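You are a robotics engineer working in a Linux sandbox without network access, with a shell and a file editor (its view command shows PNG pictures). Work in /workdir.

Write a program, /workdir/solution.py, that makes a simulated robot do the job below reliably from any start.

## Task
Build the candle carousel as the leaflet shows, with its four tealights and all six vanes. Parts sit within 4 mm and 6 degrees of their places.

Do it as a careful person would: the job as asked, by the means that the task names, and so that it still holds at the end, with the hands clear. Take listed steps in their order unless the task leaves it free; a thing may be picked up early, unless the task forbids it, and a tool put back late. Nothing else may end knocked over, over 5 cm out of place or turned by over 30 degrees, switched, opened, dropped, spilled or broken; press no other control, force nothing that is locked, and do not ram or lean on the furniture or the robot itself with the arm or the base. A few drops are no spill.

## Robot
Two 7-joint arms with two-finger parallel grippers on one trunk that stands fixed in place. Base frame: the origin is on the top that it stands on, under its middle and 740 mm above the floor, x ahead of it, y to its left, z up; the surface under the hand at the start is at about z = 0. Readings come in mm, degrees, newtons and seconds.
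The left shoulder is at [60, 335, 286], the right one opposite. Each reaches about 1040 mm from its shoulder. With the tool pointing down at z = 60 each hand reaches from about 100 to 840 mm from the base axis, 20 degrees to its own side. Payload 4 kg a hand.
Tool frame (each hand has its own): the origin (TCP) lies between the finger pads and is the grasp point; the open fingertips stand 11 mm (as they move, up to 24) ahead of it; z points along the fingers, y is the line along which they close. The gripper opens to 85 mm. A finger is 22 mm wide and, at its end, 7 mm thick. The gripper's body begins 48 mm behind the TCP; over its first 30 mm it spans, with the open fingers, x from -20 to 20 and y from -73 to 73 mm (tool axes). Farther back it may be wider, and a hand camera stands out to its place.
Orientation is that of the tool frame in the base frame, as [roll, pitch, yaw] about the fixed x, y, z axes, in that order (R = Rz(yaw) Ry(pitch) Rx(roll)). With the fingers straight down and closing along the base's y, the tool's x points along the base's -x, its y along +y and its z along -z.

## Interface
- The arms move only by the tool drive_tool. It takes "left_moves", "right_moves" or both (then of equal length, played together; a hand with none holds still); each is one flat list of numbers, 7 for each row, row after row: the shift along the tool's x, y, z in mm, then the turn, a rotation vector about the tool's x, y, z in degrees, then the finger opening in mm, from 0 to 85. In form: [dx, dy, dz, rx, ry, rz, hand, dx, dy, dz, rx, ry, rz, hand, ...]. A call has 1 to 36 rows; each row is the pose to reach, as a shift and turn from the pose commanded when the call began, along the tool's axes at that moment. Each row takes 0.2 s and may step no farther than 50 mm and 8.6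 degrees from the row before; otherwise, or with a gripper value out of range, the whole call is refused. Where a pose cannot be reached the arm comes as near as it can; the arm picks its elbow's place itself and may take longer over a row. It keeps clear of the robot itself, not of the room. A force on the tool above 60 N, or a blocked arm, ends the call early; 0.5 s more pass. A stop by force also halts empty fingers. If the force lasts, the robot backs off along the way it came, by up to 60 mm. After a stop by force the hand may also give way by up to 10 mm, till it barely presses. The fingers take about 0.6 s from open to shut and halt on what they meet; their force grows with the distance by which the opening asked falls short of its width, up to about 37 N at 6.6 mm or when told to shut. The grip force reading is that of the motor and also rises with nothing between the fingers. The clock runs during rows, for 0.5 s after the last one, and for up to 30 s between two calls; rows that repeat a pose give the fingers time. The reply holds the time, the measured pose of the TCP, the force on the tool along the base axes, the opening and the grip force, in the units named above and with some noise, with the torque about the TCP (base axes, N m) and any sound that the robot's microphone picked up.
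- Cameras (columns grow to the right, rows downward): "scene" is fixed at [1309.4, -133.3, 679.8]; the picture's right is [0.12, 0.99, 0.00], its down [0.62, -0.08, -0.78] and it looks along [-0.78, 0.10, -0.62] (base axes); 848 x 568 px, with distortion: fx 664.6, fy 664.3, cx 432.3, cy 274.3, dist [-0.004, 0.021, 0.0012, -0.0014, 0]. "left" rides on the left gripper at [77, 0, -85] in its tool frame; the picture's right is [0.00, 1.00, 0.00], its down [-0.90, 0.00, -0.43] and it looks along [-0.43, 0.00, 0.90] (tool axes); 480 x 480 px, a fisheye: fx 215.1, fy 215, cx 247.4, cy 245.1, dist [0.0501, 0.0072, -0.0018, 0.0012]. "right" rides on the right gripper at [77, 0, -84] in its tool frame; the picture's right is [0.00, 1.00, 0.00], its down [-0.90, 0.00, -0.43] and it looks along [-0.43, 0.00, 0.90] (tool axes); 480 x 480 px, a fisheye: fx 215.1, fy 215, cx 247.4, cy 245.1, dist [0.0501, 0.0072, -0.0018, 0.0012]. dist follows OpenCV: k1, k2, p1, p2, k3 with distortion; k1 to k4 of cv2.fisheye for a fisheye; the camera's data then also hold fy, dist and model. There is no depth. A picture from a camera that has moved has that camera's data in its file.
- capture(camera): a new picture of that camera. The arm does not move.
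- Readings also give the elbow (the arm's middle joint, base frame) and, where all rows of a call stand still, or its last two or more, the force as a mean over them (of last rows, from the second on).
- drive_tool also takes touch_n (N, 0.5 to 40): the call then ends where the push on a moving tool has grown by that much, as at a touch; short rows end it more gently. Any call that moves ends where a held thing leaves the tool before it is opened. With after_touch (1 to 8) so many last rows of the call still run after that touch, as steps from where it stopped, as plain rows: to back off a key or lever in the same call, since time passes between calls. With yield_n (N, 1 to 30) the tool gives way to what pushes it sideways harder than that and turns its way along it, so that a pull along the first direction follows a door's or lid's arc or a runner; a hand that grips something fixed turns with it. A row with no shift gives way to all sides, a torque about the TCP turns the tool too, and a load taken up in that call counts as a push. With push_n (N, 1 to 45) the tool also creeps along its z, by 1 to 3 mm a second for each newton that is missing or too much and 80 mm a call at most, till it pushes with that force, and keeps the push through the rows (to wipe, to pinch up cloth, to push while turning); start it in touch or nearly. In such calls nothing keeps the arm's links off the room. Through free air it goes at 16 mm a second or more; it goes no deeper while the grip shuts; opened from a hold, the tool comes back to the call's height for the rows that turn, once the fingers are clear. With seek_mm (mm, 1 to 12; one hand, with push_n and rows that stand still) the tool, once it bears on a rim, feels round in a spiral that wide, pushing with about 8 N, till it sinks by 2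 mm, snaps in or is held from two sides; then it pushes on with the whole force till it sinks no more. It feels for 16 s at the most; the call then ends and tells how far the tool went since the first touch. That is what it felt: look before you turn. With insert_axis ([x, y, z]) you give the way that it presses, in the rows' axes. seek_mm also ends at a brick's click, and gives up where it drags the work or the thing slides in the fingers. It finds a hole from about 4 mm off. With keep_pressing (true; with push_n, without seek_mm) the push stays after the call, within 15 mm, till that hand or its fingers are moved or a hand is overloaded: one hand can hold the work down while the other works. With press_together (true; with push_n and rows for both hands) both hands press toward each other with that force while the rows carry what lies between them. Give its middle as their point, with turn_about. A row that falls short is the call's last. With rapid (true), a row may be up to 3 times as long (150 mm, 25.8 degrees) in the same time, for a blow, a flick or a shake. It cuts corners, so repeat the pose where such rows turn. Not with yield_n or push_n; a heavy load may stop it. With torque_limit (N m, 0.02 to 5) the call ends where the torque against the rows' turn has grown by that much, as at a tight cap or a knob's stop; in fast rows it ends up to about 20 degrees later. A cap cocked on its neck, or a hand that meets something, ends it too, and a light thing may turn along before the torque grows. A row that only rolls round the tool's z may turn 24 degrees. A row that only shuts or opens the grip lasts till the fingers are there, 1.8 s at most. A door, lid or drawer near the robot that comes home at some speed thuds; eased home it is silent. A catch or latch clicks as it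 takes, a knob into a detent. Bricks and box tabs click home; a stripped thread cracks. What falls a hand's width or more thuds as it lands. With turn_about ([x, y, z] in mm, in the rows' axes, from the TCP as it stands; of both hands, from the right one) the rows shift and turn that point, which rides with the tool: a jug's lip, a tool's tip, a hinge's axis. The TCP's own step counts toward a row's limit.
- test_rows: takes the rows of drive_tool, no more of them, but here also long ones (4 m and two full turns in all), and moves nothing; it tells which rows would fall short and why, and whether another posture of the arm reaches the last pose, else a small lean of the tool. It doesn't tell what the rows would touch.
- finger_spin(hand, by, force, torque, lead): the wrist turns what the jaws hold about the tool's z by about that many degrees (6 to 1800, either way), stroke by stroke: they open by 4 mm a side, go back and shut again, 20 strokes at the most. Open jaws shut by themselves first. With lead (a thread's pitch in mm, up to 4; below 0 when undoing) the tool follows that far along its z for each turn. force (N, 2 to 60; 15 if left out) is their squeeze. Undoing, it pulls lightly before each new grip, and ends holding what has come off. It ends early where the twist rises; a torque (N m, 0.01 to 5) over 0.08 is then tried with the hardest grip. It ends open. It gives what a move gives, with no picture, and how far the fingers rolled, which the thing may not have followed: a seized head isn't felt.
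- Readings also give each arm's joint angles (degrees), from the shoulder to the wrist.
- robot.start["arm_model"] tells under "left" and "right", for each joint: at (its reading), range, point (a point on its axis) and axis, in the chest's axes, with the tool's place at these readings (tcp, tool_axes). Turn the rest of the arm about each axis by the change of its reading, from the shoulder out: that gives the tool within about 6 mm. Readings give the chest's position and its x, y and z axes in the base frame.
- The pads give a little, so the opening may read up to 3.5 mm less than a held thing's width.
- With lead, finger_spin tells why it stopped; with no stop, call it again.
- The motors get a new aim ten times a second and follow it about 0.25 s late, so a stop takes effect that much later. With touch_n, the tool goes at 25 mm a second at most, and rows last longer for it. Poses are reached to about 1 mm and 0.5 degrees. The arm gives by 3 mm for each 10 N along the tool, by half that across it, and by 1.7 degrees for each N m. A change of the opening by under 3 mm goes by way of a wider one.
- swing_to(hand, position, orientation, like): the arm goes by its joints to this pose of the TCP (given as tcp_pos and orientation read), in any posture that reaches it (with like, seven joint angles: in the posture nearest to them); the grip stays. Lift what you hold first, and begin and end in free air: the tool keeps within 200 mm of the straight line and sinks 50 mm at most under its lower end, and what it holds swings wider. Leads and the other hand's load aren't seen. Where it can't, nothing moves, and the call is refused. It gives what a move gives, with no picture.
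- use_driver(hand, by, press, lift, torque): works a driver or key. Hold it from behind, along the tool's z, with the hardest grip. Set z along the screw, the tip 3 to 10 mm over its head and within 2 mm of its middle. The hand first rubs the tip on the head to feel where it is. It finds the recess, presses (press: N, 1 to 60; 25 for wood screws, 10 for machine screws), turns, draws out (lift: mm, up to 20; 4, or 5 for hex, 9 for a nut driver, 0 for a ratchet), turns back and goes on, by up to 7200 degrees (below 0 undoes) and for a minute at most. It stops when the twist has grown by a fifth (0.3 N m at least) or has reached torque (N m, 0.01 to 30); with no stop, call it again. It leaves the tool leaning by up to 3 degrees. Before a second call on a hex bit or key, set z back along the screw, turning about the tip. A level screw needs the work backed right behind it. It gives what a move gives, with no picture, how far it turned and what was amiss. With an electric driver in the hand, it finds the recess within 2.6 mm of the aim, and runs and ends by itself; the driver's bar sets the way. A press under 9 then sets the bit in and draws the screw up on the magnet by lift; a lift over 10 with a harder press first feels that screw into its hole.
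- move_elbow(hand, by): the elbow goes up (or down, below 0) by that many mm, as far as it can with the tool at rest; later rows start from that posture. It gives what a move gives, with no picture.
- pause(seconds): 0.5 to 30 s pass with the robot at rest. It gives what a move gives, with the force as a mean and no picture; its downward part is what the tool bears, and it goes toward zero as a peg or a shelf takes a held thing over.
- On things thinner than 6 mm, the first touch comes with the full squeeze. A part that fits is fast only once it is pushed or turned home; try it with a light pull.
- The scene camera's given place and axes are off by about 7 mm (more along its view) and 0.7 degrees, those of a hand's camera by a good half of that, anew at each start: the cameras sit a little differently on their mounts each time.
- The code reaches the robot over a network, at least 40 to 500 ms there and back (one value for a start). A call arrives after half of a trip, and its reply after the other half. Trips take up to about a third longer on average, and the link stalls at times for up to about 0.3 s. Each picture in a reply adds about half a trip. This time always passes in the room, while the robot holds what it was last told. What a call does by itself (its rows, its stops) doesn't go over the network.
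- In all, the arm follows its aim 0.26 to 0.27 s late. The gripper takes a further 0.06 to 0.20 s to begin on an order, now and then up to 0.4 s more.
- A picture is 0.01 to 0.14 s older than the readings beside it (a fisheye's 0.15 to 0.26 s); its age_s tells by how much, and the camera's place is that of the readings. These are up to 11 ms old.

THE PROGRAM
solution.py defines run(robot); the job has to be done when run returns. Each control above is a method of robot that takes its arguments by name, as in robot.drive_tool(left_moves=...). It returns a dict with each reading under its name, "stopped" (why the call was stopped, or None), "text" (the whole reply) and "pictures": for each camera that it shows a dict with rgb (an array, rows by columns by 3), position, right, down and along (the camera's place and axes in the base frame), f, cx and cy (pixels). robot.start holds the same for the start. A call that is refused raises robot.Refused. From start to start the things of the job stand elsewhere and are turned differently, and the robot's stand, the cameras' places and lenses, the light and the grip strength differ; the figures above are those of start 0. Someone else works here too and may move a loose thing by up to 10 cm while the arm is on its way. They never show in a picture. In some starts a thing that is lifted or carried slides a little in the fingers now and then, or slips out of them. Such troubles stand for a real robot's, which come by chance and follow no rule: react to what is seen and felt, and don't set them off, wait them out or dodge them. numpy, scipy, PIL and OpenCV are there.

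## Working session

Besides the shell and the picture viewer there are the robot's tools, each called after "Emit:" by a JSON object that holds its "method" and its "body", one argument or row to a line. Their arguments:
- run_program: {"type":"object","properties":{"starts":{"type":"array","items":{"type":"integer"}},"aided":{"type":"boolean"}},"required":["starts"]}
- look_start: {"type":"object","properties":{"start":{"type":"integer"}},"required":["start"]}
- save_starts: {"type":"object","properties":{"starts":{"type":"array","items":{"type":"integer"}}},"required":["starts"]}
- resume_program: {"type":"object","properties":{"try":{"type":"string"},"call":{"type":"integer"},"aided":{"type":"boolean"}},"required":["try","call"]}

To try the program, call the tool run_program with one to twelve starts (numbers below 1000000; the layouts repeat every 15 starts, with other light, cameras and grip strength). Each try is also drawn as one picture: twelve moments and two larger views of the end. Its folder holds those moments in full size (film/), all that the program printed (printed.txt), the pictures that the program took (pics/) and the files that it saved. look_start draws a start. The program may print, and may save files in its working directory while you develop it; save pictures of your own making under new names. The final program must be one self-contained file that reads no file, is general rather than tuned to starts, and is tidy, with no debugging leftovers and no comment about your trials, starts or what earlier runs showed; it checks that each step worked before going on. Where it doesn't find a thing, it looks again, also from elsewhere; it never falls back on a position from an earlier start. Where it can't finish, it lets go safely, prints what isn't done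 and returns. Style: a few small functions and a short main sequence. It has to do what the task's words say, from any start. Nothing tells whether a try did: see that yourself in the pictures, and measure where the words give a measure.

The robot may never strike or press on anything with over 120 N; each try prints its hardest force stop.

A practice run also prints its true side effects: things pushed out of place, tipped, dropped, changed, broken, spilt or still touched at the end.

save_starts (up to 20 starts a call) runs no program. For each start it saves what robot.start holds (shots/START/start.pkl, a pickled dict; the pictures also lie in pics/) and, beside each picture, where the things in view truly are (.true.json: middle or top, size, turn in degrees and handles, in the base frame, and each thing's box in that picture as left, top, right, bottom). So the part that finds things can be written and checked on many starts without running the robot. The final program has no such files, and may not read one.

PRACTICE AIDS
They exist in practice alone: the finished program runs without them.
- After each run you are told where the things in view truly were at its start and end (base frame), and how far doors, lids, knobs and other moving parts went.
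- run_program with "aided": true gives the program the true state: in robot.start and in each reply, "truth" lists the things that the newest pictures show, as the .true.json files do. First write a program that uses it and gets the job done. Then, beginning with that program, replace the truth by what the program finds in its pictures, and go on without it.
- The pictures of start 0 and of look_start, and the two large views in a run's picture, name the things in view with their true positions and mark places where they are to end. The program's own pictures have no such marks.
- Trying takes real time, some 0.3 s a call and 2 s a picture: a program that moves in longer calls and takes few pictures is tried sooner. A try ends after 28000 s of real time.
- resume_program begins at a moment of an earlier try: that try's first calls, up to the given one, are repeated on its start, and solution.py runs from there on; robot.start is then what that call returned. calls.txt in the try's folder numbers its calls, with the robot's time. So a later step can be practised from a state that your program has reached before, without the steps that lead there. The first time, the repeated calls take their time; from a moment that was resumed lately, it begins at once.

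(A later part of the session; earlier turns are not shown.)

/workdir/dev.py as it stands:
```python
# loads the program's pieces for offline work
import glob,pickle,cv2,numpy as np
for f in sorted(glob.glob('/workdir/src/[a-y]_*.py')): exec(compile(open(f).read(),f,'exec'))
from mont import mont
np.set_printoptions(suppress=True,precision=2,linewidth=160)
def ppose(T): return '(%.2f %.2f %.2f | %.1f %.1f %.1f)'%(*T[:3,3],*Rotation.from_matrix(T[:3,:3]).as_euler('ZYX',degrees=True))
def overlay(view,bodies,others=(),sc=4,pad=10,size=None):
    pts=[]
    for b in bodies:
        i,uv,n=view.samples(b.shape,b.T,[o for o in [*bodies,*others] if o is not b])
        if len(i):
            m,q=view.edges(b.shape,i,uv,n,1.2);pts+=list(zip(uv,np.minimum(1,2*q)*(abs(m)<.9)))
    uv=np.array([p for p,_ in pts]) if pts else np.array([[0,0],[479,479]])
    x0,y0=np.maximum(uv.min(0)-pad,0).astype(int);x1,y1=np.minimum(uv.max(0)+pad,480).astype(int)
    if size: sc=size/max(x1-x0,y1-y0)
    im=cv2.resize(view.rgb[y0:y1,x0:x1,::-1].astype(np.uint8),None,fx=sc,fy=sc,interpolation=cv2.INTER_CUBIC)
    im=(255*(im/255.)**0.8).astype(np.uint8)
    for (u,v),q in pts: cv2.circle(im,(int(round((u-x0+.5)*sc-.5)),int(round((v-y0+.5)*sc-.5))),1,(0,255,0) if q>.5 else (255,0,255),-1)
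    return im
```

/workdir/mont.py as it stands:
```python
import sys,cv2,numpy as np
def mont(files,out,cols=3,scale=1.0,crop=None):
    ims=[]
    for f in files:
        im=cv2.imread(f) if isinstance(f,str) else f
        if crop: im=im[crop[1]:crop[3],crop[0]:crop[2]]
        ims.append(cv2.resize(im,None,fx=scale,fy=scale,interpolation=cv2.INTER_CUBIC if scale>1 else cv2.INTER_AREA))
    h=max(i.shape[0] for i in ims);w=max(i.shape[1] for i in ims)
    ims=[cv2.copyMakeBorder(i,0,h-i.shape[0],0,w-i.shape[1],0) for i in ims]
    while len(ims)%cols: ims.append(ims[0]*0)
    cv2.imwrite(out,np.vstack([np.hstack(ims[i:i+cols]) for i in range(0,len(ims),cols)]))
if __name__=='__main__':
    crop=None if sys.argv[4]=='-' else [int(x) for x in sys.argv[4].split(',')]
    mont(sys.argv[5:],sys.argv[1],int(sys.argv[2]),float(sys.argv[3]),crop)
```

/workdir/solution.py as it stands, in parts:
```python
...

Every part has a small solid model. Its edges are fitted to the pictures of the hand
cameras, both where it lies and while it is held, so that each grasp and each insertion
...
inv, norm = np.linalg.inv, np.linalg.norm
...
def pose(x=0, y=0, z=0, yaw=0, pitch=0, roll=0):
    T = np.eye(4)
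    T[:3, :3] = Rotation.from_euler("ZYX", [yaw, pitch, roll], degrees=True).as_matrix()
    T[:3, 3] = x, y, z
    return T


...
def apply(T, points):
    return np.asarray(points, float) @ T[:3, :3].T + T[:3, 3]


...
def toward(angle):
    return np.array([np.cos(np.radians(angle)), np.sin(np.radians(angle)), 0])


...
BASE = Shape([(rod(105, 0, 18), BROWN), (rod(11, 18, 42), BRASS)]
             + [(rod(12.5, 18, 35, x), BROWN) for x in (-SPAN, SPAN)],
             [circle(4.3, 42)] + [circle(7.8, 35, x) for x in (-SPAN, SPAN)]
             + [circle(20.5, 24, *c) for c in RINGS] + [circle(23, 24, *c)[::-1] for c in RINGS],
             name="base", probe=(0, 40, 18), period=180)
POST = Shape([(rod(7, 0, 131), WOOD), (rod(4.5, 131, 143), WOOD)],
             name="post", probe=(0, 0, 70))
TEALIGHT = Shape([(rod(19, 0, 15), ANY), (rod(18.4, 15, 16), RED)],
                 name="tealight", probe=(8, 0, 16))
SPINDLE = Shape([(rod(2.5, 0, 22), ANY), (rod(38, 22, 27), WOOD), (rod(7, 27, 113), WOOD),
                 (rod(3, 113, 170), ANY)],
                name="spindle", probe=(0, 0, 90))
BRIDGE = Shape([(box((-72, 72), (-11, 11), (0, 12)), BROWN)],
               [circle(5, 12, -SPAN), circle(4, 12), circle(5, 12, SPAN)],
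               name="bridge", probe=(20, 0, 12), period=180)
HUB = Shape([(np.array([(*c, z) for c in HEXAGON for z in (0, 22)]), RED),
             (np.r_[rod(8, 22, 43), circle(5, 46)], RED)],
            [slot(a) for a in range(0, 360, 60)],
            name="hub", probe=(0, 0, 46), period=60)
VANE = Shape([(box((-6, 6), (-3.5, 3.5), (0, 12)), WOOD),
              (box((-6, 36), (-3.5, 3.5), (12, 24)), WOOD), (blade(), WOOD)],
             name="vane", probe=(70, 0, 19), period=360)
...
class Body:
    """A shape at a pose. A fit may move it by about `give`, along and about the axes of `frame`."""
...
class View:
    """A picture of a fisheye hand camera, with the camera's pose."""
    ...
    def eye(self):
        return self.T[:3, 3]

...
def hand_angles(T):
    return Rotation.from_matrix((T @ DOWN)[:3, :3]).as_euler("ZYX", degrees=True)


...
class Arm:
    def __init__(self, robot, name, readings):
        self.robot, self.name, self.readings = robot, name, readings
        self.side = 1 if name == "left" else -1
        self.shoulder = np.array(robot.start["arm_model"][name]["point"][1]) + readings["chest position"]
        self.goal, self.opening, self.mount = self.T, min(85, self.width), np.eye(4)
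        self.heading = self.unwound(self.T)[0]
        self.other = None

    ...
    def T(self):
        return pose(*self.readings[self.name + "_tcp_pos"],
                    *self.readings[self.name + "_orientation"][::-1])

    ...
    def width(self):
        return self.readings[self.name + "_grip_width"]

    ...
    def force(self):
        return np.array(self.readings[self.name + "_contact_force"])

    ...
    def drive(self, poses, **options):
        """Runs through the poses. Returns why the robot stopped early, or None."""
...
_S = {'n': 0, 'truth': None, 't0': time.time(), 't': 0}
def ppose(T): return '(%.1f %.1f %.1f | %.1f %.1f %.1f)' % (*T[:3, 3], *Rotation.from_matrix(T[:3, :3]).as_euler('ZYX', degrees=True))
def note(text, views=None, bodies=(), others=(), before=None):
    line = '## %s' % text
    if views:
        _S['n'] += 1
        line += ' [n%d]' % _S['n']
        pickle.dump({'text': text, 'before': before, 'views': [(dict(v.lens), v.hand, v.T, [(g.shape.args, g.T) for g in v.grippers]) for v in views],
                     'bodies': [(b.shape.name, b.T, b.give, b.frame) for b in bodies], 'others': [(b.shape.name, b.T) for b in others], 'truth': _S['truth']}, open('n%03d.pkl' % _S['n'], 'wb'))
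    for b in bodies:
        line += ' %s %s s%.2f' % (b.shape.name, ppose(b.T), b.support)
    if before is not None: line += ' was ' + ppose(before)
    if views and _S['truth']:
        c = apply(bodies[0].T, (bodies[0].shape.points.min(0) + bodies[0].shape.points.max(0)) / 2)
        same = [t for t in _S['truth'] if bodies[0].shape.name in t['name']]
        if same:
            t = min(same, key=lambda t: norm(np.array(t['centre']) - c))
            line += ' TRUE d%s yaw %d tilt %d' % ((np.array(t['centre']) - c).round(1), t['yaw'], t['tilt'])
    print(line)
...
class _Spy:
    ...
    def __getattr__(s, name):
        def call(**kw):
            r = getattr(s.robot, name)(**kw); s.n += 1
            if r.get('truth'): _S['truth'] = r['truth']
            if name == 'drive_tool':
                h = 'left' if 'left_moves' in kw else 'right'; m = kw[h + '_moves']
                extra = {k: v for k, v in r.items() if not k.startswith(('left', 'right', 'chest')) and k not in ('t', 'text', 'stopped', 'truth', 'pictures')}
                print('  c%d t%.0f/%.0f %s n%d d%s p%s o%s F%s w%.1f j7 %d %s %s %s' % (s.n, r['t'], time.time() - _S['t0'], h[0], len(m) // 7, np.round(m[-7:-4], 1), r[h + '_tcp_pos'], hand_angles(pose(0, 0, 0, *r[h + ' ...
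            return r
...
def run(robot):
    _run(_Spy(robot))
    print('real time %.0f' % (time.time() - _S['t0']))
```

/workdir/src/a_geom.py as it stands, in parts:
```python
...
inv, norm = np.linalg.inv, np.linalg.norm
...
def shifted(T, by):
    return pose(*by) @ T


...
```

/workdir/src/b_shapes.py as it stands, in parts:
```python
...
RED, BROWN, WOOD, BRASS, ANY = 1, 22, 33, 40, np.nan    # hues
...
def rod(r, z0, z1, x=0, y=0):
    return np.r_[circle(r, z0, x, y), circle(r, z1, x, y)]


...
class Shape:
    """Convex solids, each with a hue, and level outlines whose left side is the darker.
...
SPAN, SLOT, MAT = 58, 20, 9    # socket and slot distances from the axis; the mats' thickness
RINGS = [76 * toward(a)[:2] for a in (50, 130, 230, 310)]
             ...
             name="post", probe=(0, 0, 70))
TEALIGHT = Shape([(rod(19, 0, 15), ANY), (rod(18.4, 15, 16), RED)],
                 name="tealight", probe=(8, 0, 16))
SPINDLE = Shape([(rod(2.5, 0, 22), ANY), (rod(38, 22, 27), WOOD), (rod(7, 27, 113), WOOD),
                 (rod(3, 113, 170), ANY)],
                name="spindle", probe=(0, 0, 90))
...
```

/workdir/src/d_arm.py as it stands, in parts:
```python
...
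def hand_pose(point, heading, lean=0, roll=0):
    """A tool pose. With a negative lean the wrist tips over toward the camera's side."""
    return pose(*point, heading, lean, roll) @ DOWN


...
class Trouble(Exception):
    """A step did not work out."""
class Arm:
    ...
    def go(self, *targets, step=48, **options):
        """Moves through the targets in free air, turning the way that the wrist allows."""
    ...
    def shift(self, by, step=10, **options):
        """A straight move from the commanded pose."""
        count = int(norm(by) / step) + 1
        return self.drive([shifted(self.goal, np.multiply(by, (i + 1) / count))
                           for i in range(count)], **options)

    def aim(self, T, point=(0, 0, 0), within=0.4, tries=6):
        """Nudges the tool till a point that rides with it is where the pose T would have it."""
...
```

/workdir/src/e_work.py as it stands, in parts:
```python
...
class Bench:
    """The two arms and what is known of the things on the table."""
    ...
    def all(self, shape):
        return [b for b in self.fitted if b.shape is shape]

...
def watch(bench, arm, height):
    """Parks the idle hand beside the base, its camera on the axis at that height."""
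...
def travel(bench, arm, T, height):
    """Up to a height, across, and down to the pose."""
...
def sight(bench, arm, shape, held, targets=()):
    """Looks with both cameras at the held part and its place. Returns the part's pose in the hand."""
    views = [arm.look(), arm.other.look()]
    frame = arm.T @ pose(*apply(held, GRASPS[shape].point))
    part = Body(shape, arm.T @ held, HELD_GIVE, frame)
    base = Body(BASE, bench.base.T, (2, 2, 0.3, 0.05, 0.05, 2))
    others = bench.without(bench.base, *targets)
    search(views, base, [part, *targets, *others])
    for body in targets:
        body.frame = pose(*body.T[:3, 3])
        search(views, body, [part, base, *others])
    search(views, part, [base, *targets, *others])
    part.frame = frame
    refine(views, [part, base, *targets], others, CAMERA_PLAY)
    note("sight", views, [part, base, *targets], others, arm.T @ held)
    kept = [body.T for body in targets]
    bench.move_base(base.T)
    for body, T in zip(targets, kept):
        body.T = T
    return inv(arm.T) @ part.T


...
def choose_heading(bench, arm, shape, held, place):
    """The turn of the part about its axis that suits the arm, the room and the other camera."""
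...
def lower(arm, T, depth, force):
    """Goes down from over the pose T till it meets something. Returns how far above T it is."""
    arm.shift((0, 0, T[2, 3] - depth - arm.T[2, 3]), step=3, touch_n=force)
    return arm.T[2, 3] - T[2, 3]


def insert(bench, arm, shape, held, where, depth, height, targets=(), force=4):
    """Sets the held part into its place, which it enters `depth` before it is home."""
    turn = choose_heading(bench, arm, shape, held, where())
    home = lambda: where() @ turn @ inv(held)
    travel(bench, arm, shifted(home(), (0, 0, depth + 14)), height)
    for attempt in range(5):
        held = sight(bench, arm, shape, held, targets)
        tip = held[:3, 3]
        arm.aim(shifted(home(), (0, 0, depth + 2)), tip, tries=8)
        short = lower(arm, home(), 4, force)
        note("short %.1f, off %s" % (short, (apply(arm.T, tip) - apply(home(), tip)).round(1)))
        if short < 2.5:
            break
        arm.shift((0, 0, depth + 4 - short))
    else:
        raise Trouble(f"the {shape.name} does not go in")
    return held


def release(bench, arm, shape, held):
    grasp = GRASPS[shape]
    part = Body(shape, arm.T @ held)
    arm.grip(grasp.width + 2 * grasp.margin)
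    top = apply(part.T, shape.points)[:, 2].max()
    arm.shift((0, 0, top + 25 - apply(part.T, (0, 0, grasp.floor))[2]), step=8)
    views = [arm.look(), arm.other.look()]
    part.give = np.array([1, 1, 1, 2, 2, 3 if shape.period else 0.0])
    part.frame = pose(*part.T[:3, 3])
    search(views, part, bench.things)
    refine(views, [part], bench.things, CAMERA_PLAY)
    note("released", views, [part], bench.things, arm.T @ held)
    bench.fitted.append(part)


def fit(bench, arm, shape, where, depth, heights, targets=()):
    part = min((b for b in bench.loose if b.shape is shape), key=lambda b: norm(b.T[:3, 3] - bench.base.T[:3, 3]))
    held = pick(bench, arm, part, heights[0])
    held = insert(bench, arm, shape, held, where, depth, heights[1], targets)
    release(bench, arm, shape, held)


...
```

```bash
cd /workdir && sed -n 45,60p runs/005_start0/calls.txt | cut -c1-600; grep -n "c48 " runs/005_start0/printed.txt; cat shots/0/pics/000_scene.true.json | head -c 2500; ls shots/0 shots/0/pics
```

```text
45 96.7 s drive_tool
46 97.6 s drive_tool
47 98.5 s drive_tool
48 99.9 s drive_tool
49 100.8 s drive_tool
50 100.9 s capture
51 101.2 s capture
52 102.5 s drive_tool
53 103.4 s drive_tool
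54 104.3 s drive_tool
55 105.2 s drive_tool
56 106.7 s drive_tool
57 107.7 s drive_tool
58 107.9 s capture
59 108.1 s capture
60 109.4 s drive_tool
36:  c48 t100/162 r n5 d[ 1.1  0.  12.7] p[413.2, 0.7, 49.4] o[ 4.4 -4.8 -0.1] F[0.5, -0.5, 0.6] w37.6 j7 110 {'touch_n': 4} stopped in row 3 (right hand): the force on the tool changed by as much as was asked; the commanded pose now l {'stopped in row 3 (right hand)': "the force on the tool changed by as much as was asked; the commanded pose now lies on the row's line, as far along as the tool got"}
{"time_s": 0.0, "things": [{"name": "carousel base", "centre": [489.0, 20.0, 21.0], "size": [210.0, 210.0, 42.0], "yaw": 144.0, "tilt": 0, "foot_top_z": [0.0, 42.0], "box": [397, 230, 531, 322]}, {"name": "carousel vane", "centre": [827.0, -200.0, 22.0], "size": [104.0, 32.0, 29.0], "yaw": -36.0, "tilt": 4, "foot_top_z": [4.0, 40.0], "box": [289, 424, 351, 500]}, {"name": "carousel vane", "centre": [800.0, -238.0, 22.0], "size": [104.0, 32.0, 29.0], "yaw": -36.0, "tilt": 4, "foot_top_z": [4.0, 40.0], "box": [258, 410, 319, 483]}, {"name": "carousel vane", "centre": [773.0, -275.0, 22.0], "size": [104.0, 32.0, 29.0], "yaw": -36.0, "tilt": 4, "foot_top_z": [4.0, 40.0], "box": [227, 396, 290, 467]}, {"name": "carousel vane", "centre": [747.0, -312.0, 22.0], "size": [104.0, 32.0, 29.0], "yaw": -36.0, "tilt": 3, "foot_top_z": [4.0, 39.0], "box": [197, 383, 261, 451]}, {"name": "carousel vane", "centre": [720.0, -350.0, 22.0], "size": [104.0, 32.0, 29.0], "yaw": -36.0, "tilt": 3, "foot_top_z": [4.0, 39.0], "box": [170, 371, 234, 436]}, {"name": "carousel vane", "centre": [693.0, -387.0, 22.0], "size": [104.0, 32.0, 29.0], "yaw": -36.0, "tilt": 3, "foot_top_z": [4.0, 39.0], "box": [142, 359, 207, 421]}, {"name": "carousel tealight", "centre":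 [731.0, -143.0, 17.0], "size": [38.0, 38.0, 16.0], "yaw": 144.0, "tilt": 0, "foot_top_z": [9.0, 25.0], "box": [353, 382, 383, 413]}, {"name": "carousel tealight", "centre": [690.0, -200.0, 17.0], "size": [38.0, 38.0, 16.0], "yaw": 144.0, "tilt": 0, "foot_top_z": [9.0, 25.0], "box": [309, 364, 339, 393]}, {"name": "carousel tealight", "centre": [649.0, -257.0, 17.0], "size": [38.0, 38.0, 16.0], "yaw": 144.0, "tilt": 0, "foot_top_z": [9.0, 25.0], "box": [266, 346, 296, 374]}, {"name": "carousel tealight", "centre": [608.0, -314.0, 17.0], "size": [38.0, 38.0, 16.0], "yaw": 144.0, "tilt": 0, "foot_top_z": [9.0, 25.0], "box": [226, 330, 256, 356]}, {"name": "carousel post", "centre": [147.0, 175.0, 81.0], "size": [14.0, 14.0, 143.0], "yaw": 150.0, "tilt": 0, "foot_top_z": [9.0, 152.0], "box": [509, 115, 519, 157]}, {"name": "carousel post", "centre": [185.0, 240.0, 81.0], "size": [14.0, 14.0, 143.0], "yaw": 150.0, "tilt": 0, "foot_top_z": [9.0, 152.0], "box": [546, 99, 560, 163]}, {"name": "carousel spindle", "centre": [228.0, 134.0, 96.0], "size": [76.0, 76.0, 170.0], "yaw": 150.0, "tilt": 0, "foot_top_z": [11.0, 181.0], "box": [481, 98, 522, 183]}, {"name": "carousel bridge", "centre": [369.0, 220.0, 27.0], "size": [144.0, 22.0shots/0:
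pics
start.pkl

shots/0/pics:
000_left.json
000_left.png
000_left.true.json
000_right.json
000_right.png
000_right.true.json
000_scene.json
000_scene.png
000_scene.true.json
```

View /workdir/start0/pics/000_scene.png

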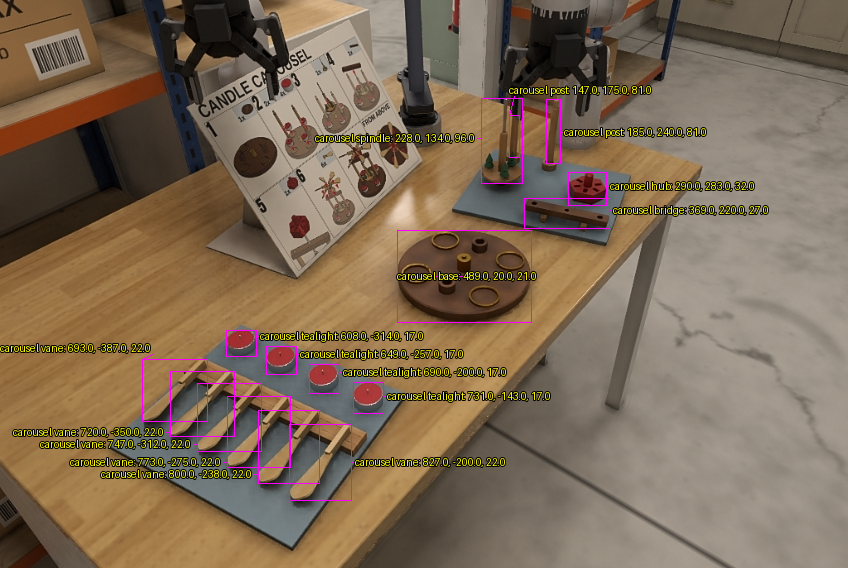

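```bash
cd /workdir && cat > src/z_debug.py <<'EOF'


# ---- practice hooks
import pickle, time, base64
np.set_printoptions(suppress=True, precision=2, linewidth=200)
_S = {'n': 0, 'truth': None, 't0': time.time(), 't': 0, 'calls': 0}
_SHAPES = {s.name: s for s in (BASE, POST, TEALIGHT, SPINDLE, BRIDGE, HUB, VANE)}
def ppose(T): return '(%.1f %.1f %.1f | %.1f %.1f %.1f)' % (*T[:3, 3], *Rotation.from_matrix(T[:3, :3]).as_euler('ZYX', degrees=True))
def _true(b):
    c = apply(b.T, (b.shape.points.min(0) + b.shape.points.max(0)) / 2)
    same = [t for t in _S['truth'] or [] if t['name'].endswith(b.shape.name)]
    if not same: return ''
    t = min(same, key=lambda t: norm(np.array(t['centre']) - c))
    return ' TRUE d%s y%d t%d' % ((np.array(t['centre']) - c).round(1), t['yaw'], t['tilt'])
def note(text, views=None, bodies=(), others=(), before=None):
    line = '## %s' % text
    if views:
        _S['n'] += 1
        line += ' [n%d]' % _S['n']
        def lens(v):
            d = dict(v.lens); d['rgb'] = cv2.imencode('.png', np.asarray(d['rgb'], np.uint8))[1]; return d
        pickle.dump({'text': text, 'before': before, 'views': [(lens(v), v.hand, v.T, [(g.shape.args, g.T) for g in v.grippers]) for v in views],
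                     'bodies': [(b.shape.name, b.T, b.give, b.frame) for b in bodies], 'others': [(b.shape.name, b.T) for b in others], 'truth': _S['truth']}, open('n%03d.pkl' % _S['n'], 'wb'))
    for b in bodies:
        line += ' | %s %s s%.2f' % (b.shape.name, ppose(b.T), b.support) + (_true(b) if views else '')
    if before is not None: line += ' was ' + ppose(before)
    print(line)
_gripper = gripper
def gripper(*a):
    s = _gripper(*a); s.args = a
    return s
class _Spy:
    def __init__(s, robot):
        s.robot, s.start, s.Refused = robot, dict(robot.start), robot.Refused
        if _RESUME: s.start.setdefault('arm_model', _RESUME['arm_model'])
        _S['arm_model'] = s.start['arm_model']
    def __getattr__(s, name):
        def call(**kw):
            _S['calls'] += 1
            r = getattr(s.robot, name)(**kw)
            if r.get('truth'): _S['truth'] = r['truth']
            if name == 'drive_tool':
                h = 'left' if 'left_moves' in kw else 'right'; m = kw[h + '_moves']
                extra = {k: v for k, v in r.items() if not k.startswith(('left', 'right', 'chest', 'stopped in row')) and k not in ('t', 'text', 'stopped', 'truth', 'pictures')}
                stop = (r['stopped'] or '').replace('the force on the tool changed by as much as was asked', 'TOUCH').replace("; the commanded pose now lies on the row's line, as far along as the tool got", '').replace(' (%s hand)' % h, '').replace('stopped in ', '')
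                print('  c%d t%.0f/%.0f %s n%d d%s p%s o%s F%s w%.1f j%d %s %s %s' % (_S['calls'], r['t'], time.time() - _S['t0'], h[0], len(m) // 7, np.round(m[-7:-4], 1), np.array(r[h + '_tcp_pos']), hand_angles(pose(0, 0, 0, *r[h + '_orientation'][::-1])).round(1), np.array(r[h + '_contact_force']), r[h + '_grip_width'], r[h + '_joint angles'][6], ','.join('%s=%s' % (k, np.round(v, 2)) for k, v in kw.items() if 'moves' not in k), stop, extra or ''))
            return r
        return call
class _P(pickle.Pickler):
    def persistent_id(s, o):
        if isinstance(o, Shape): return o.name
        if isinstance(o, _Spy): return 'robot'
        if isinstance(o, (Body, Arm, Bench)): return None
def _dump(o):
    if isinstance(o, Body): return ('Body', id(o), {k: _dump(v) for k, v in vars(o).items()})
    if isinstance(o, Shape): return ('Shape', o.name)
    if isinstance(o, list): return [_dump(v) for v in o]
    if isinstance(o, dict): return {k: _dump(v) for k, v in o.items()}
    return o
def _load(o, memo):
    if isinstance(o, tuple) and len(o) and isinstance(o[0], str) and o[0] == 'Body':
        if o[1] not in memo:
            b = memo[o[1]] = Body(BASE, np.eye(4)); vars(b).update({k: _load(v, memo) for k, v in o[2].items()})
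        return memo[o[1]]
    if isinstance(o, tuple) and len(o) and isinstance(o[0], str) and o[0] == 'Shape': return _SHAPES[o[1]]
    if isinstance(o, list): return [_load(v, memo) for v in o]
    if isinstance(o, dict): return {k: _load(v, memo) for k, v in o.items()}
    return o
def checkpoint(bench):
    bench.left.robot.pause(seconds=0.5)
    state = {'calls': _S['calls'], 'n': _S['n'], 'arm_model': _S['arm_model'],
             'bench': _dump({k: v for k, v in vars(bench).items() if not isinstance(v, (Arm, _Spy))}),
             'arms': [{k: v for k, v in vars(a).items() if k not in ('robot', 'readings', 'other')} for a in (bench.left, bench.right)]}
    pickle.dump(state, open('ck%04d.pkl' % _S['calls'], 'wb'))
    print('## CHECKPOINT call %d: %s' % (_S['calls'], ' '.join(b.shape.name for b in bench.fitted)))
_survey = survey
def survey(bench):
    if not _RESUME:
        _survey(bench)
        for b in bench.things: note('survey', None, [b])
        return checkpoint(bench)
    vars(bench).update(_load(_RESUME['bench'], {}))
    for a, d in zip((bench.left, bench.right), _RESUME['arms']): vars(a).update(d)
    _S['calls'], _S['n'] = _RESUME['calls'], _RESUME['n']
_fit = fit
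def fit(bench, *a, **k):
    r = _fit(bench, *a, **k)
    checkpoint(bench)
    return r
_run = run
def run(robot):
    _run(_Spy(robot))
    print('real time %.0f' % (time.time() - _S['t0']))
EOF
cat > build.sh <<'EOF'
# sh build.sh [checkpoint file]
cd /workdir; cat src/[a-z]_*.py > solution.py
if [ -n "$1" ]; then echo "_RESUME = pickle.loads(base64.b64decode('$(base64 -w0 $1)'))" >> solution.py; else echo "_RESUME = None" >> solution.py; fi
python3 -m py_compile solution.py
EOF
cat >> dev.py <<'EOF'

SHAPES={s.name:s for s in (BASE,POST,TEALIGHT,SPINDLE,BRIDGE,HUB,VANE)}
def load(run,n):
    f=glob.glob('/workdir/runs/%03d_*/n%03d.pkl'%(run,n))[0]
    d=pickle.load(open(f,'rb'));views=[]
    for lens,hand,T,gr in d['views']:
        if lens['rgb'].ndim<3: lens['rgb']=cv2.imdecode(lens['rgb'],1)
        v=View(lens,hand,np.eye(4));v.T=T;v.grippers=[Body(gripper(*a),G) for a,G in gr];views.append(v)
    d['views']=views
    d['bodies']=[Body(SHAPES[n],T,g,f) for n,T,g,f in d['bodies']]
    d['others']=[Body(SHAPES[n],T) for n,T in d['others']]
    return d
def tile(ims,cols,out):
    h=max(i.shape[0] for i in ims);w=max(i.shape[1] for i in ims)
    rows=-(-len(ims)//cols);M=np.zeros((rows*h,cols*w,3),np.uint8)
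    for k,i in enumerate(ims): M[k//cols*h:k//cols*h+i.shape[0],k%cols*w:k%cols*w+i.shape[1]]=i
    cv2.imwrite(out,M)
def show(run,ns,out='v/a.png',size=500,which=slice(0,1),cols=None):
    ims=[]
    for n in ns:
        d=load(run,n)
        for v in d['views']:
            sel=d['bodies'][which]
            ims.append(overlay(v,sel,d['others']+[b for b in d['bodies'] if b not in sel],size=size,pad=16))
    tile(ims,cols or min(len(ims),3),out)
EOF
python3 -c "
from dev import *
show(5,[2,4],size=560,cols=2)"
```

```text
(no output)
```

View /workdir/v/a.png

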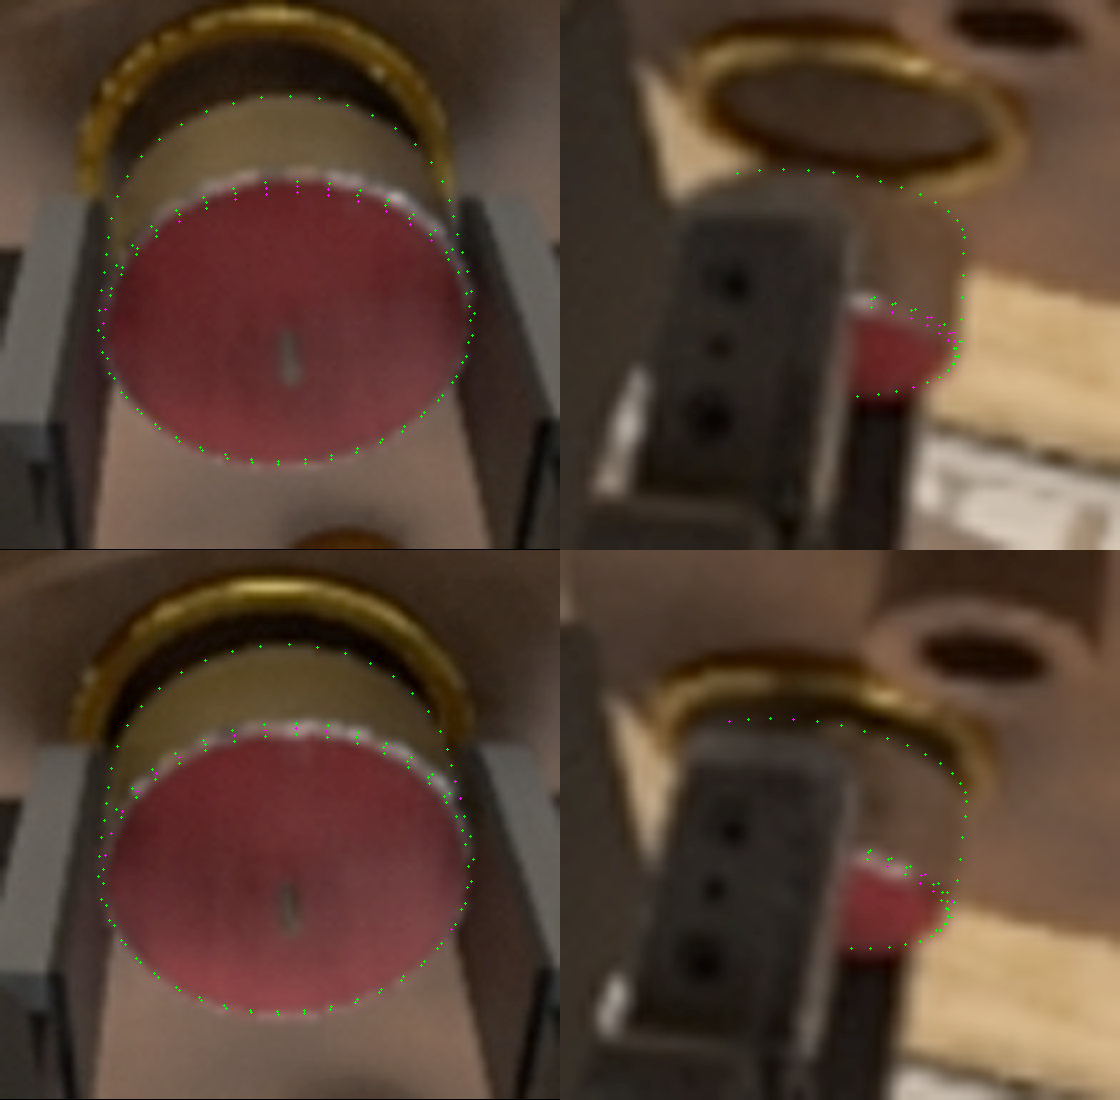

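```bash
cd /workdir && python3 - <<'EOF'
import re
s=open('src/b_shapes.py').read()
s=s.replace('''TEALIGHT = Shape([(rod(19, 0, 15), ANY), (rod(18.4, 15, 16), RED)],''','''TEALIGHT = Shape([(rod(19, 0, 15.5), ANY), (rod(17.8, 15.5, 15.9), RED)],''')
s=s.replace("rod(7, 27, 113)","rod(7, 27, 108)").replace("rod(3, 113, 170)","rod(3, 108, 170)")
open('src/b_shapes.py','w').write(s)
s=open('src/e_work.py').read()
a=s.index('def insert(');b=s.index('def release(')
s=s[:a]+'''def insert(bench, arm, shape, held, where, depth, height, targets=(), force=4, press=0):
    """Sets the held part into its place, which it enters `depth` before it is home."""
    turn = choose_heading(bench, arm, shape, held, where())
    home = lambda: where() @ turn @ inv(held)
    travel(bench, arm, shifted(home(), (0, 0, depth + 14)), height)
    for attempt in range(5):
        held = sight(bench, arm, shape, held, targets)
        tip = held[:3, 3]
        arm.aim(shifted(home(), (0, 0, depth + 3)), tip, tries=3, within=0.6)
        short = lower(arm, home(), 14, force)
        note("short %.1f, off %s" % (short, (apply(arm.T, tip) - apply(home(), tip)).round(1)))
        if short < depth - 2:
            if press:
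                for f in (10, press):
                    short = lower(arm, home(), 20, f)
                    note("pressed short %.1f" % short)
            break
        arm.shift((0, 0, depth + 4 - short))
    else:
        raise Trouble(f"the {shape.name} does not go in")
    return held


'''+s[b:]
s=s.replace("def fit(bench, arm, shape, where, depth, heights, targets=()):","def fit(bench, arm, shape, where, depth, heights, targets=(), press=0):")
s=s.replace("heights[1], targets)","heights[1], targets, press=press)")
s=s.replace("HELD_GIVE, frame)","HELD_GIVE if shape is not TEALIGHT else (3, 0.4, 3, 0.1, 0.1, 0), frame)")
a=s.index('def run(')
s=s[:a]+'''def run(robot):
    bench = Bench(robot)
    left, right = bench.left, bench.right
    on_base = lambda *point: lambda: bench.base.T @ pose(*point)
    survey(bench)
    if not bench.all(TEALIGHT):
        travel(bench, left, hand_pose((450, 250, 280), 270), 280)
        watch(bench, left, 50)
    for ring in RINGS[len(bench.all(TEALIGHT)):]:
        fit(bench, right, TEALIGHT, on_base(*ring, 19), 5, (110, 110))
    if not bench.all(POST):
        left.go(shifted(left.goal, (0, 0, 150)))
        watch(bench, right, 80)
    for x in (-SPAN, SPAN)[len(bench.all(POST)):]:
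        fit(bench, left, POST, on_base(x, 0, 18), 17, (260, 330), press=22)
    if not bench.all(SPINDLE):
        fit(bench, left, SPINDLE, on_base(0, 0, 24), 18, (260, 365))
'''
open('src/e_work.py','w').write(s)
EOF
sh build.sh
```

```text
(no output)
```

Emit:
{"method": "run_program", "body": {
  "starts": [0],
  "aided": true
}}

```text
start 0: the program crashed; ended at 87 s after 37 calls; force stops 0; side effects: none; picture: runs/006_start0/film.png
truly, at the start (base frame, mm): carousel base middle [489.0, 20.0, 21.0], turned 144.0 degrees; carousel vane middle [827.0, -200.0, 22.0], turned -36.0 degrees; carousel vane middle [800.0, -238.0, 22.0], turned -36.0 degrees; carousel vane middle [773.0, -275.0, 22.0], turned -36.0 degrees; carousel vane middle [747.0, -312.0, 22.0], turned -36.0 degrees; carousel vane middle [720.0, -350.0, 22.0], turned -36.0 degrees; carousel vane middle [693.0, -387.0, 22.0], turned -36.0 degrees; carousel tealight middle [731.0, -143.0, 17.0], turned 144.0 degrees; carousel tealight middle [690.0, -200.0, 17.0], turned 144.0 degrees; carousel tealight middle [649.0, -257.0, 17.0], turned 144.0 degrees; carousel tealight middle [608.0, -314.0, 17.0], turned 144.0 degrees; carousel post middle [147.0, 175.0, 81.0], turned 150.0 degrees; carousel post middle [185.0, 240.0, 81.0], turned 150.0 degrees; carousel spindle middle [228.0, 134.0, 96.0], turned 150.0 degrees; carousel bridge middle [369.0, 220.0, 27.0], turned -120.0 degrees; carousel hub middle [290.0, 283.0, 32.0], turned 150.0 degrees
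truly, at the end (base frame, mm): carousel base middle [489.0, 20.0, 21.0], turned 144.0 degrees; carousel vane middle [827.0, -200.0, 22.0], turned -36.0 degrees; carousel vane middle [800.0, -238.0, 22.0], turned -36.0 degrees; carousel vane middle [773.0, -275.0, 22.0], turned -36.0 degrees; carousel vane middle [747.0, -312.0, 22.0], turned -36.0 degrees; carousel vane middle [720.0, -350.0, 22.0], turned -36.0 degrees; carousel vane middle [693.0, -387.0, 22.0], turned -36.0 degrees; carousel tealight middle [740.0, -172.0, 17.0], turned 136.0 degrees; carousel tealight middle [690.0, -200.0, 17.0], turned 144.0 degrees; carousel tealight middle [649.0, -257.0, 17.0], turned 144.0 degrees; carousel tealight middle [608.0, -314.0, 17.0], turned 144.0 degrees; carousel post middle [147.0, 175.0, 81.0], turned 150.0 degrees; carousel post middle [185.0, 240.0, 81.0], turned 150.0 degrees; carousel spindle middle [228.0, 134.0, 96.0], turned 150.0 degrees; carousel bridge middle [369.0, 220.0, 27.0], turned -120.0 degrees; carousel hub middle [290.0, 283.0, 32.0], turned 150.0 degrees
# survey | post (184.2 239.3 8.4 | -0.0 0.1 -0.1) s0.77
## survey | tealight (731.0 -143.7 9.1 | -0.0 0.0 -0.0) s0.92
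## survey | tealight (648.9 -258.5 9.0 | -0.0 -0.0 0.0) s0.90
## survey | tealight (607.9 -315.6 9.1 | 0.0 0.0 0.0) s0.88
## survey | tealight (690.0 -201.2 9.0 | 0.0 0.0 0.0) s0.87
## survey | vane (761.0 -210.7 11.9 | -35.2 3.0 -0.0) s0.84
## survey | vane (733.3 -247.3 11.9 | -35.3 3.0 0.0) s0.82
## survey | vane (707.1 -284.5 11.8 | -35.4 3.0 0.0) s0.70
## survey | vane (895.3 -216.6 11.8 | 155.0 3.0 -0.0) s0.57
## CHECKPOINT call 27: 
  c28 t73/103 l n20 d[  95.4 -177.4   -2.9] p[448.7 250.3 280.8] o[-90.1   0.1  -0.1] F[-0.3  0.2  0.5] w85.1 j-87   
  c29 t74/104 l n2 d[0. 0. 0.] p[449.1 250.2 280.7] o[-90.2   0.1   0. ] F[ 0.6 -0.2  0. ] w85.1 j-87   
  c30 t77/107 l n8 d[-90.4  27.3 176.6] p[476.8 160.2 102.7] o[-85.1 -24.9   0.2] F[ 0.1 -0.8  0.2] w85.1 j-51   
  c31 t80/111 r n11 d[-12.1  96.3 100.4] p[ 730.7 -143.2   69.2] o[-89.8  -0.1  -0.2] F[0.2 0.1 0.2] w53.9 j70   
## pre-grasp [n1] | tealight (733.2 -141.0 9.1 | -0.0 0.0 -0.0) s0.09 TRUE d[  6.8 -31.   -0.1] y136 t0 was (731.0 -143.7 9.1 | -0.0 0.0 -0.0)
  c33 t82/115 r n4 d[ 2.2  2.5 14.7] p[ 732.5 -140.6   56. ] o[-89.8  -0.1  -0.1] F[ 0.9  0.8 -0.6] w53.9 j70   
  c34 t84/117 r n2 d[-0.4  0.7 17.9] p[ 734.6 -142.4   36.7] o[-89.8  -0.1  -0.2] F[-0.9 -0.1 -0.2] w53.9 j70 touch_n=6  
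  c35 t84/117 r n1 d[ 1.4 -1.4 -1.4] p[ 733.8 -139.8   38.1] o[-89.8  -0.1  -0.1] F[0.  0.6 0.1] w54.2 j70   
  c36 t85/118 r n1 d[-0.8 -0.4 -0. ] p[ 733.2 -141.6   38.8] o[-89.8   0.   -0.1] F[0.3 0.1 0.2] w54.2 j70   
  c37 t87/121 r n1 d[-0.  0.  0.] p[ 733.2 -141.4   39. ] o[-90.2   0.   -0.1] F[ 0.2 -0.7  0.2] w0.0 j70   
Traceback (most recent call last):
  File "solution.py", line 960, in run
    _run(_Spy(robot))
    ~~~~^^^^^^^^^^^^^
  File "solution.py", line 861, in run
    fit(bench, right, TEALIGHT, on_base(*ring, 19), 5, (110, 110))
    ~~~^^^^^^^^^^^^^^^^^^^^^^^^^^^^^^^^^^^^^^^^^^^^^^^^^^^^^^^^^^^
  File "solution.py", line 955, in fit
    r = _fit(bench, *a, **k)
  File "solution.py", line 847, in fit
    held = pick(bench, arm, part, heights[0])
  File "solution.py", line 750, in pick
    raise Trouble("the fingers missed")
<run_path>.Trouble: the fingers missed
```

```bash
cd /workdir && head -32 runs/006_start0/printed.txt | cut -c1-170; ls runs/006_start0/pics | tail -12; python3 mont.py v/a.png 2 1.5 - runs/006_start0/pics/028_right.png runs/005_start0/pics/028_right.png 2>&1 | tail -1; grep survey runs/005_start0/printed.txt | tr ')' '\n' | grep -c vane
```

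```text
  c1 t2/2 r n7 d[-173.8   49.    33.4] p[ 639.4 -230.9  289.8] o[-29.8   0.   -0.1] F[ 0.6 -0.3 -0.4] w85.2 j126   
  c2 t4/4 l n6 d[ 35.2   1.7 -73.5] p[400.8 151.  329.7] o[-0.1  9.9 -0.2] F[ 0.5 -0.1  0.4] w85.1 j143   
  c4 t11/16 l n8 d[-148.7 -128.   178. ] p[516.6  21.3 127.9] o[20.1 19.9 -0.1] F[0.6 0.6 0.5] w85.1 j122   
  c6 t15/22 l n14 d[ 34.9 -30.3 -27.9] p[505.4 -13.4 167.5] o[110.    0.    0.1] F[-0.1 -0.1 -0.1] w85.1 j31   
  c8 t19/26 l n14 d[-30.4  32.4  50.5] p[462.6   2.5 115.6] o[-160.1   25.    -0.2] F[-0.8 -0.4  0.1] w85.1 j-65   
  c10 t22/32 l n13 d[ 47.6 -42.4  -7.3] p[486.   57.1 142.1] o[-79.7 -10.   -0.1] F[-0.5  1.2  0. ] w85.1 j-95   
  c12 t27/38 l n17 d[ 140.4 -119.2 -164. ] p[341.  200.1 280.5] o[-160.     0.1    0.2] F[0.5 0.3 0.1] w85.1 j-42   
  c14 t31/43 l n11 d[-77.7 -34.6  27.6] p[255.2 206.4 252.8] o[129.9  14.8  -0.1] F[ 0.2 -0.9  0. ] w85.1 j-1   
  c16 t39/56 r n9 d[225.1 139.1 160.9] p[513.9   3.9 129.5] o[-30.   19.8   0. ] F[ 0.7  0.9 -0.2] w85.2 j106   
  c18 t42/60 r n14 d[ 34.4  30.3 -27.6] p[510.7  40.3 166.7] o[-119.9    0.     0. ] F[ 0.1 -0.8 -0.4] w85.2 j14   
  c20 t46/66 r n14 d[-30.7 -32.5  50.2] p[466.   30.5 116. ] o[149.6  24.9  -0.3] F[ 0.  -1.5 -0.4] w85.2 j-86   
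  c22 t50/70 r n13 d[47.3 42.3 -7.4] p[480.4 -27.1 143.1] o[70.2 -9.8  0.1] F[-0.2  0.5 -0.1] w85.2 j-116   
  c24 t55/77 r n20 d[  52.8 -130.5  -60.2] p[ 581.4 -128.9  194. ] o[-149.2   -4.5   -0. ] F[-0.3  0.1 -0.3] w85.2 j10   
  c25 t59/81 r n16 d[ 28.6 109.3  21.1] p[ 659.9 -209.3  169.6] o[-40.    0.2   0.1] F[-0.3 -0.8  0.4] w85.2 j118   
## survey | base (489.2 19.4 0.9 | 144.5 0.2 -0.1) s0.94
## survey | hub (290.5 281.9 8.7 | 30.0 0.0 0.0) s0.93
## survey | bridge (369.5 218.6 21.3 | 59.9 0.0 -0.0) s0.94
## survey | spindle (227.5 133.4 11.0 | 0.0 -0.1 -0.1) s0.82
## survey | post (184.2 239.3 8.4 | -0.0 0.1 -0.1) s0.77
## survey | tealight (731.0 -143.7 9.1 | -0.0 0.0 -0.0) s0.92
## survey | tealight (648.9 -258.5 9.0 | -0.0 -0.0 0.0) s0.90
## survey | tealight (607.9 -315.6 9.1 | 0.0 0.0 0.0) s0.88
## survey | tealight (690.0 -201.2 9.0 | 0.0 0.0 0.0) s0.87
## survey | vane (761.0 -210.7 11.9 | -35.2 3.0 -0.0) s0.84
## survey | vane (733.3 -247.3 11.9 | -35.3 3.0 0.0) s0.82
## survey | vane (707.1 -284.5 11.8 | -35.4 3.0 0.0) s0.70
## survey | vane (895.3 -216.6 11.8 | 155.0 3.0 -0.0) s0.57
## CHECKPOINT call 27: 
  c28 t73/103 l n20 d[  95.4 -177.4   -2.9] p[448.7 250.3 280.8] o[-90.1   0.1  -0.1] F[-0.3  0.2  0.5] w85.1 j-87   
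  c29 t74/104 l n2 d[0. 0. 0.] p[449.1 250.2 280.7] o[-90.2   0.1   0. ] F[ 0.6 -0.2  0. ] w85.1 j-87   
  c30 t77/107 l n8 d[-90.4  27.3 176.6] p[476.8 160.2 102.7] o[-85.1 -24.9   0.2] F[ 0.1 -0.8  0.2] w85.1 j-51   
  c31 t80/111 r n11 d[-12.1  96.3 100.4] p[ 730.7 -143.2   69.2] o[-89.8  -0.1  -0.2] F[0.2 0.1 0.2] w53.9 j70   
021_right.json
021_right.png
023_right.json
023_right.png
026_right.json
026_right.png
028_right.json
028_right.png
032_right.json
032_right.png
041_right.json
041_right.png
4
```

View /workdir/v/a.png

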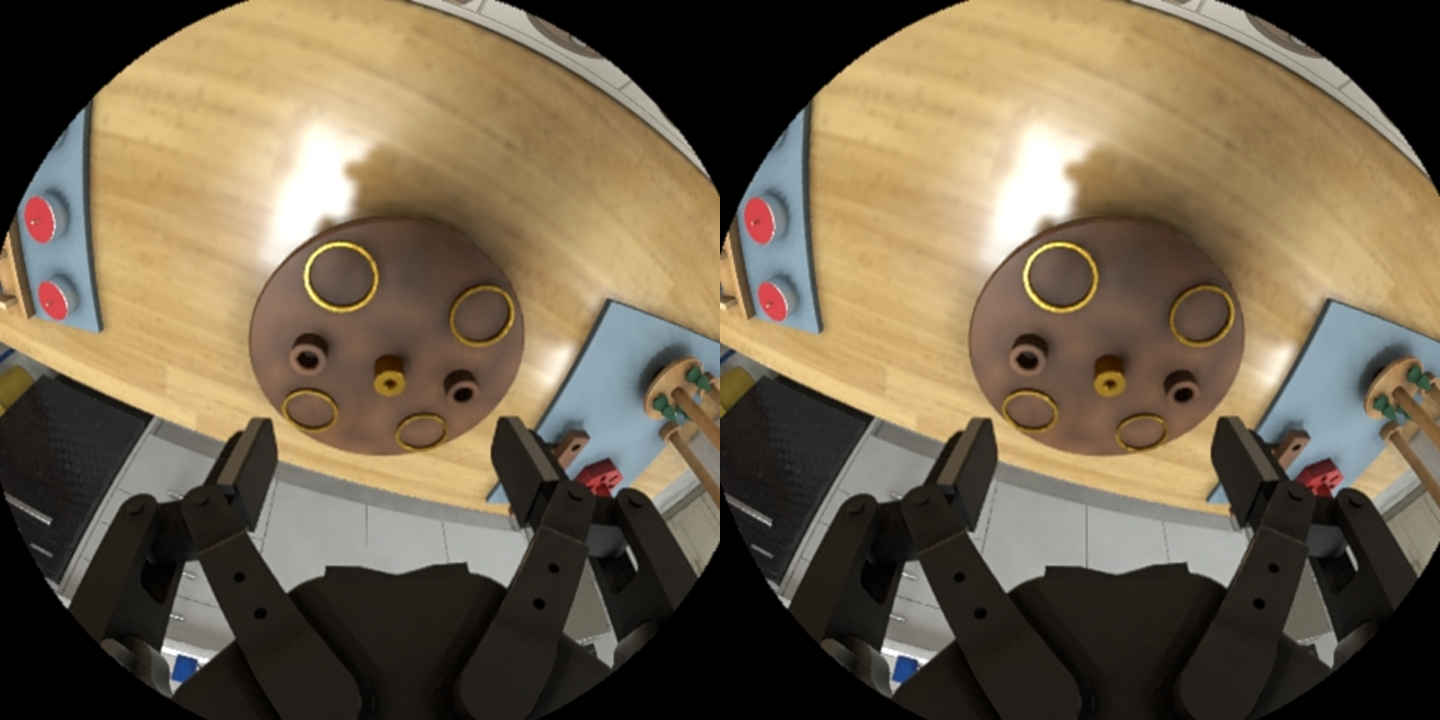

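```bash
cd /workdir && python3 mont.py v/a.png 2 1.5 - runs/006_start0/pics/032_right.png runs/006_start0/pics/018_left.png; ls runs/006_start0/pics/*.png | xargs -n1 basename | tr '\n' ' '
```

```text
000_left.png 000_right.png 000_scene.png 003_left.png 006_left.png 008_left.png 011_left.png 013_left.png 016_left.png 018_left.png 021_right.png 023_right.png 026_right.png 028_right.png 032_right.png 041_right.png 
```

View /workdir/v/a.png

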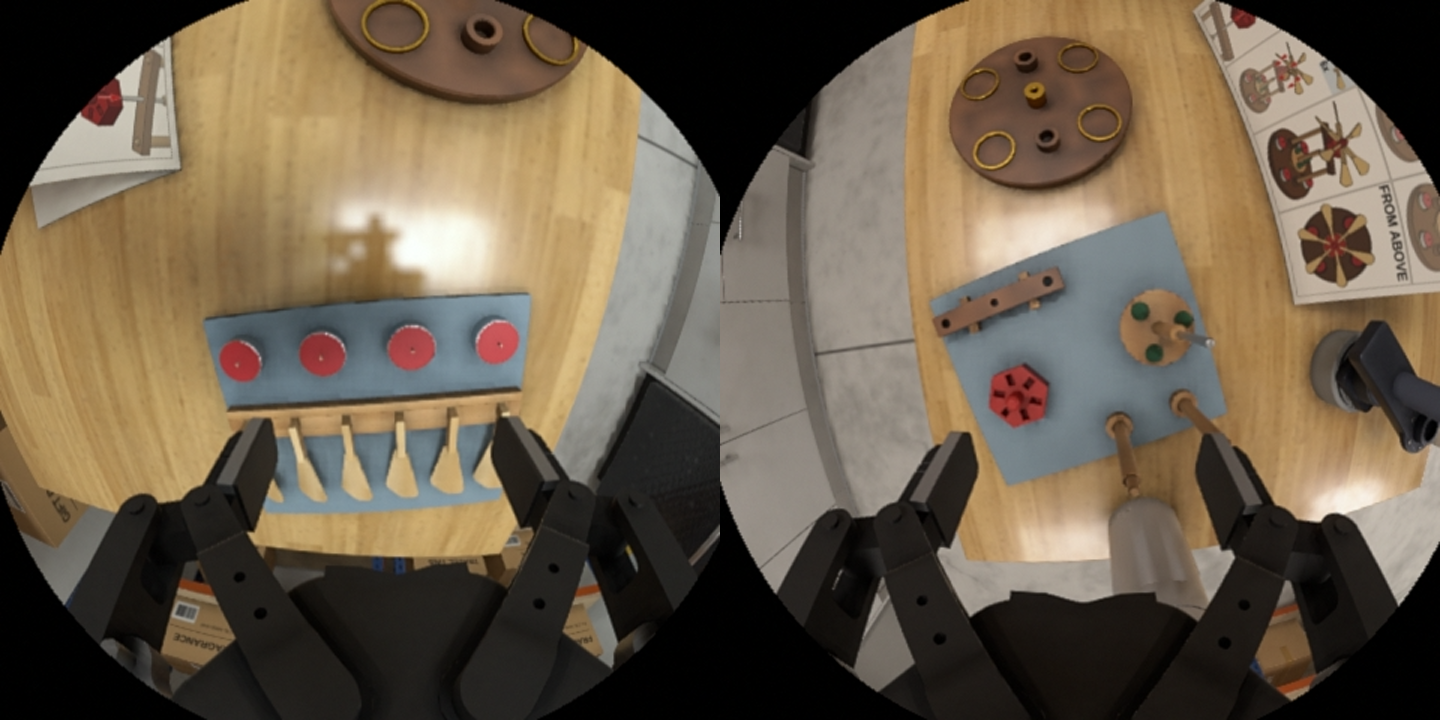

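```bash
cd /workdir && cat src/[a-d]_*.py > solution.py && cat >> solution.py <<'EOF'

np.set_printoptions(suppress=True, precision=2, linewidth=200)
def run(robot):
    readings = dict(robot.start)
    print(robot.start['arm_model']['right']['range'], robot.start['arm_model']['left']['range'])
    arm = Arm(robot, "right", readings); left = Arm(robot, "left", readings)
    left.go(hand_pose((400, 350, 300), 30))
    for heading, lean in ((-30, -20), (-150, -10), (100, 0)):
        T = hand_pose((490, 20, 230), heading, lean)
        arm.go(T)
        e = lambda: (arm.T - T)[:3, 3]
        print('pose', heading, lean, e())
        for step in (1.0, 2.5):
            for i in range(4):
                arm.drive([shifted(arm.goal, (0, 0, z)) for z in [4, 8, 8, *np.arange(8, 0, -step)[1:], 0]])
                print(' same path', step, e())
        for i in range(6):
            fix = -0.8 * e() * [1, 1, 0]
            arm.drive([shifted(arm.goal, fix + (0, 0, z)) for z in [3, 6, 6, 4.5, 3, 2, 1, 0]])
            print(' learn', e())
        for i in range(6):
            arm.drive([shifted(arm.goal, (0, 0, -z)) for z in [0.5, 1]])
            print(' on down', e())
        arm.drive([arm.goal] * 10); print(' wait', e())
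        for i in range(6):
            fix = -0.8 * e() * [1, 1, 0]
            arm.drive([shifted(arm.goal, fix * s + (0, 0, -s)) for s in [0.33, 0.67, 1, 1]])
            print(' down+fix', e())
        for i in range(5):
            fix = -e() * [1, 1, 0]
            ring = [fix + r * toward(a) for r, a in zip(np.linspace(2, 0, 10), np.arange(10) * 120)]
            arm.drive([shifted(arm.goal, v) for v in ring])
            print(' spiral', e())
EOF
```

```text
(no output)
```

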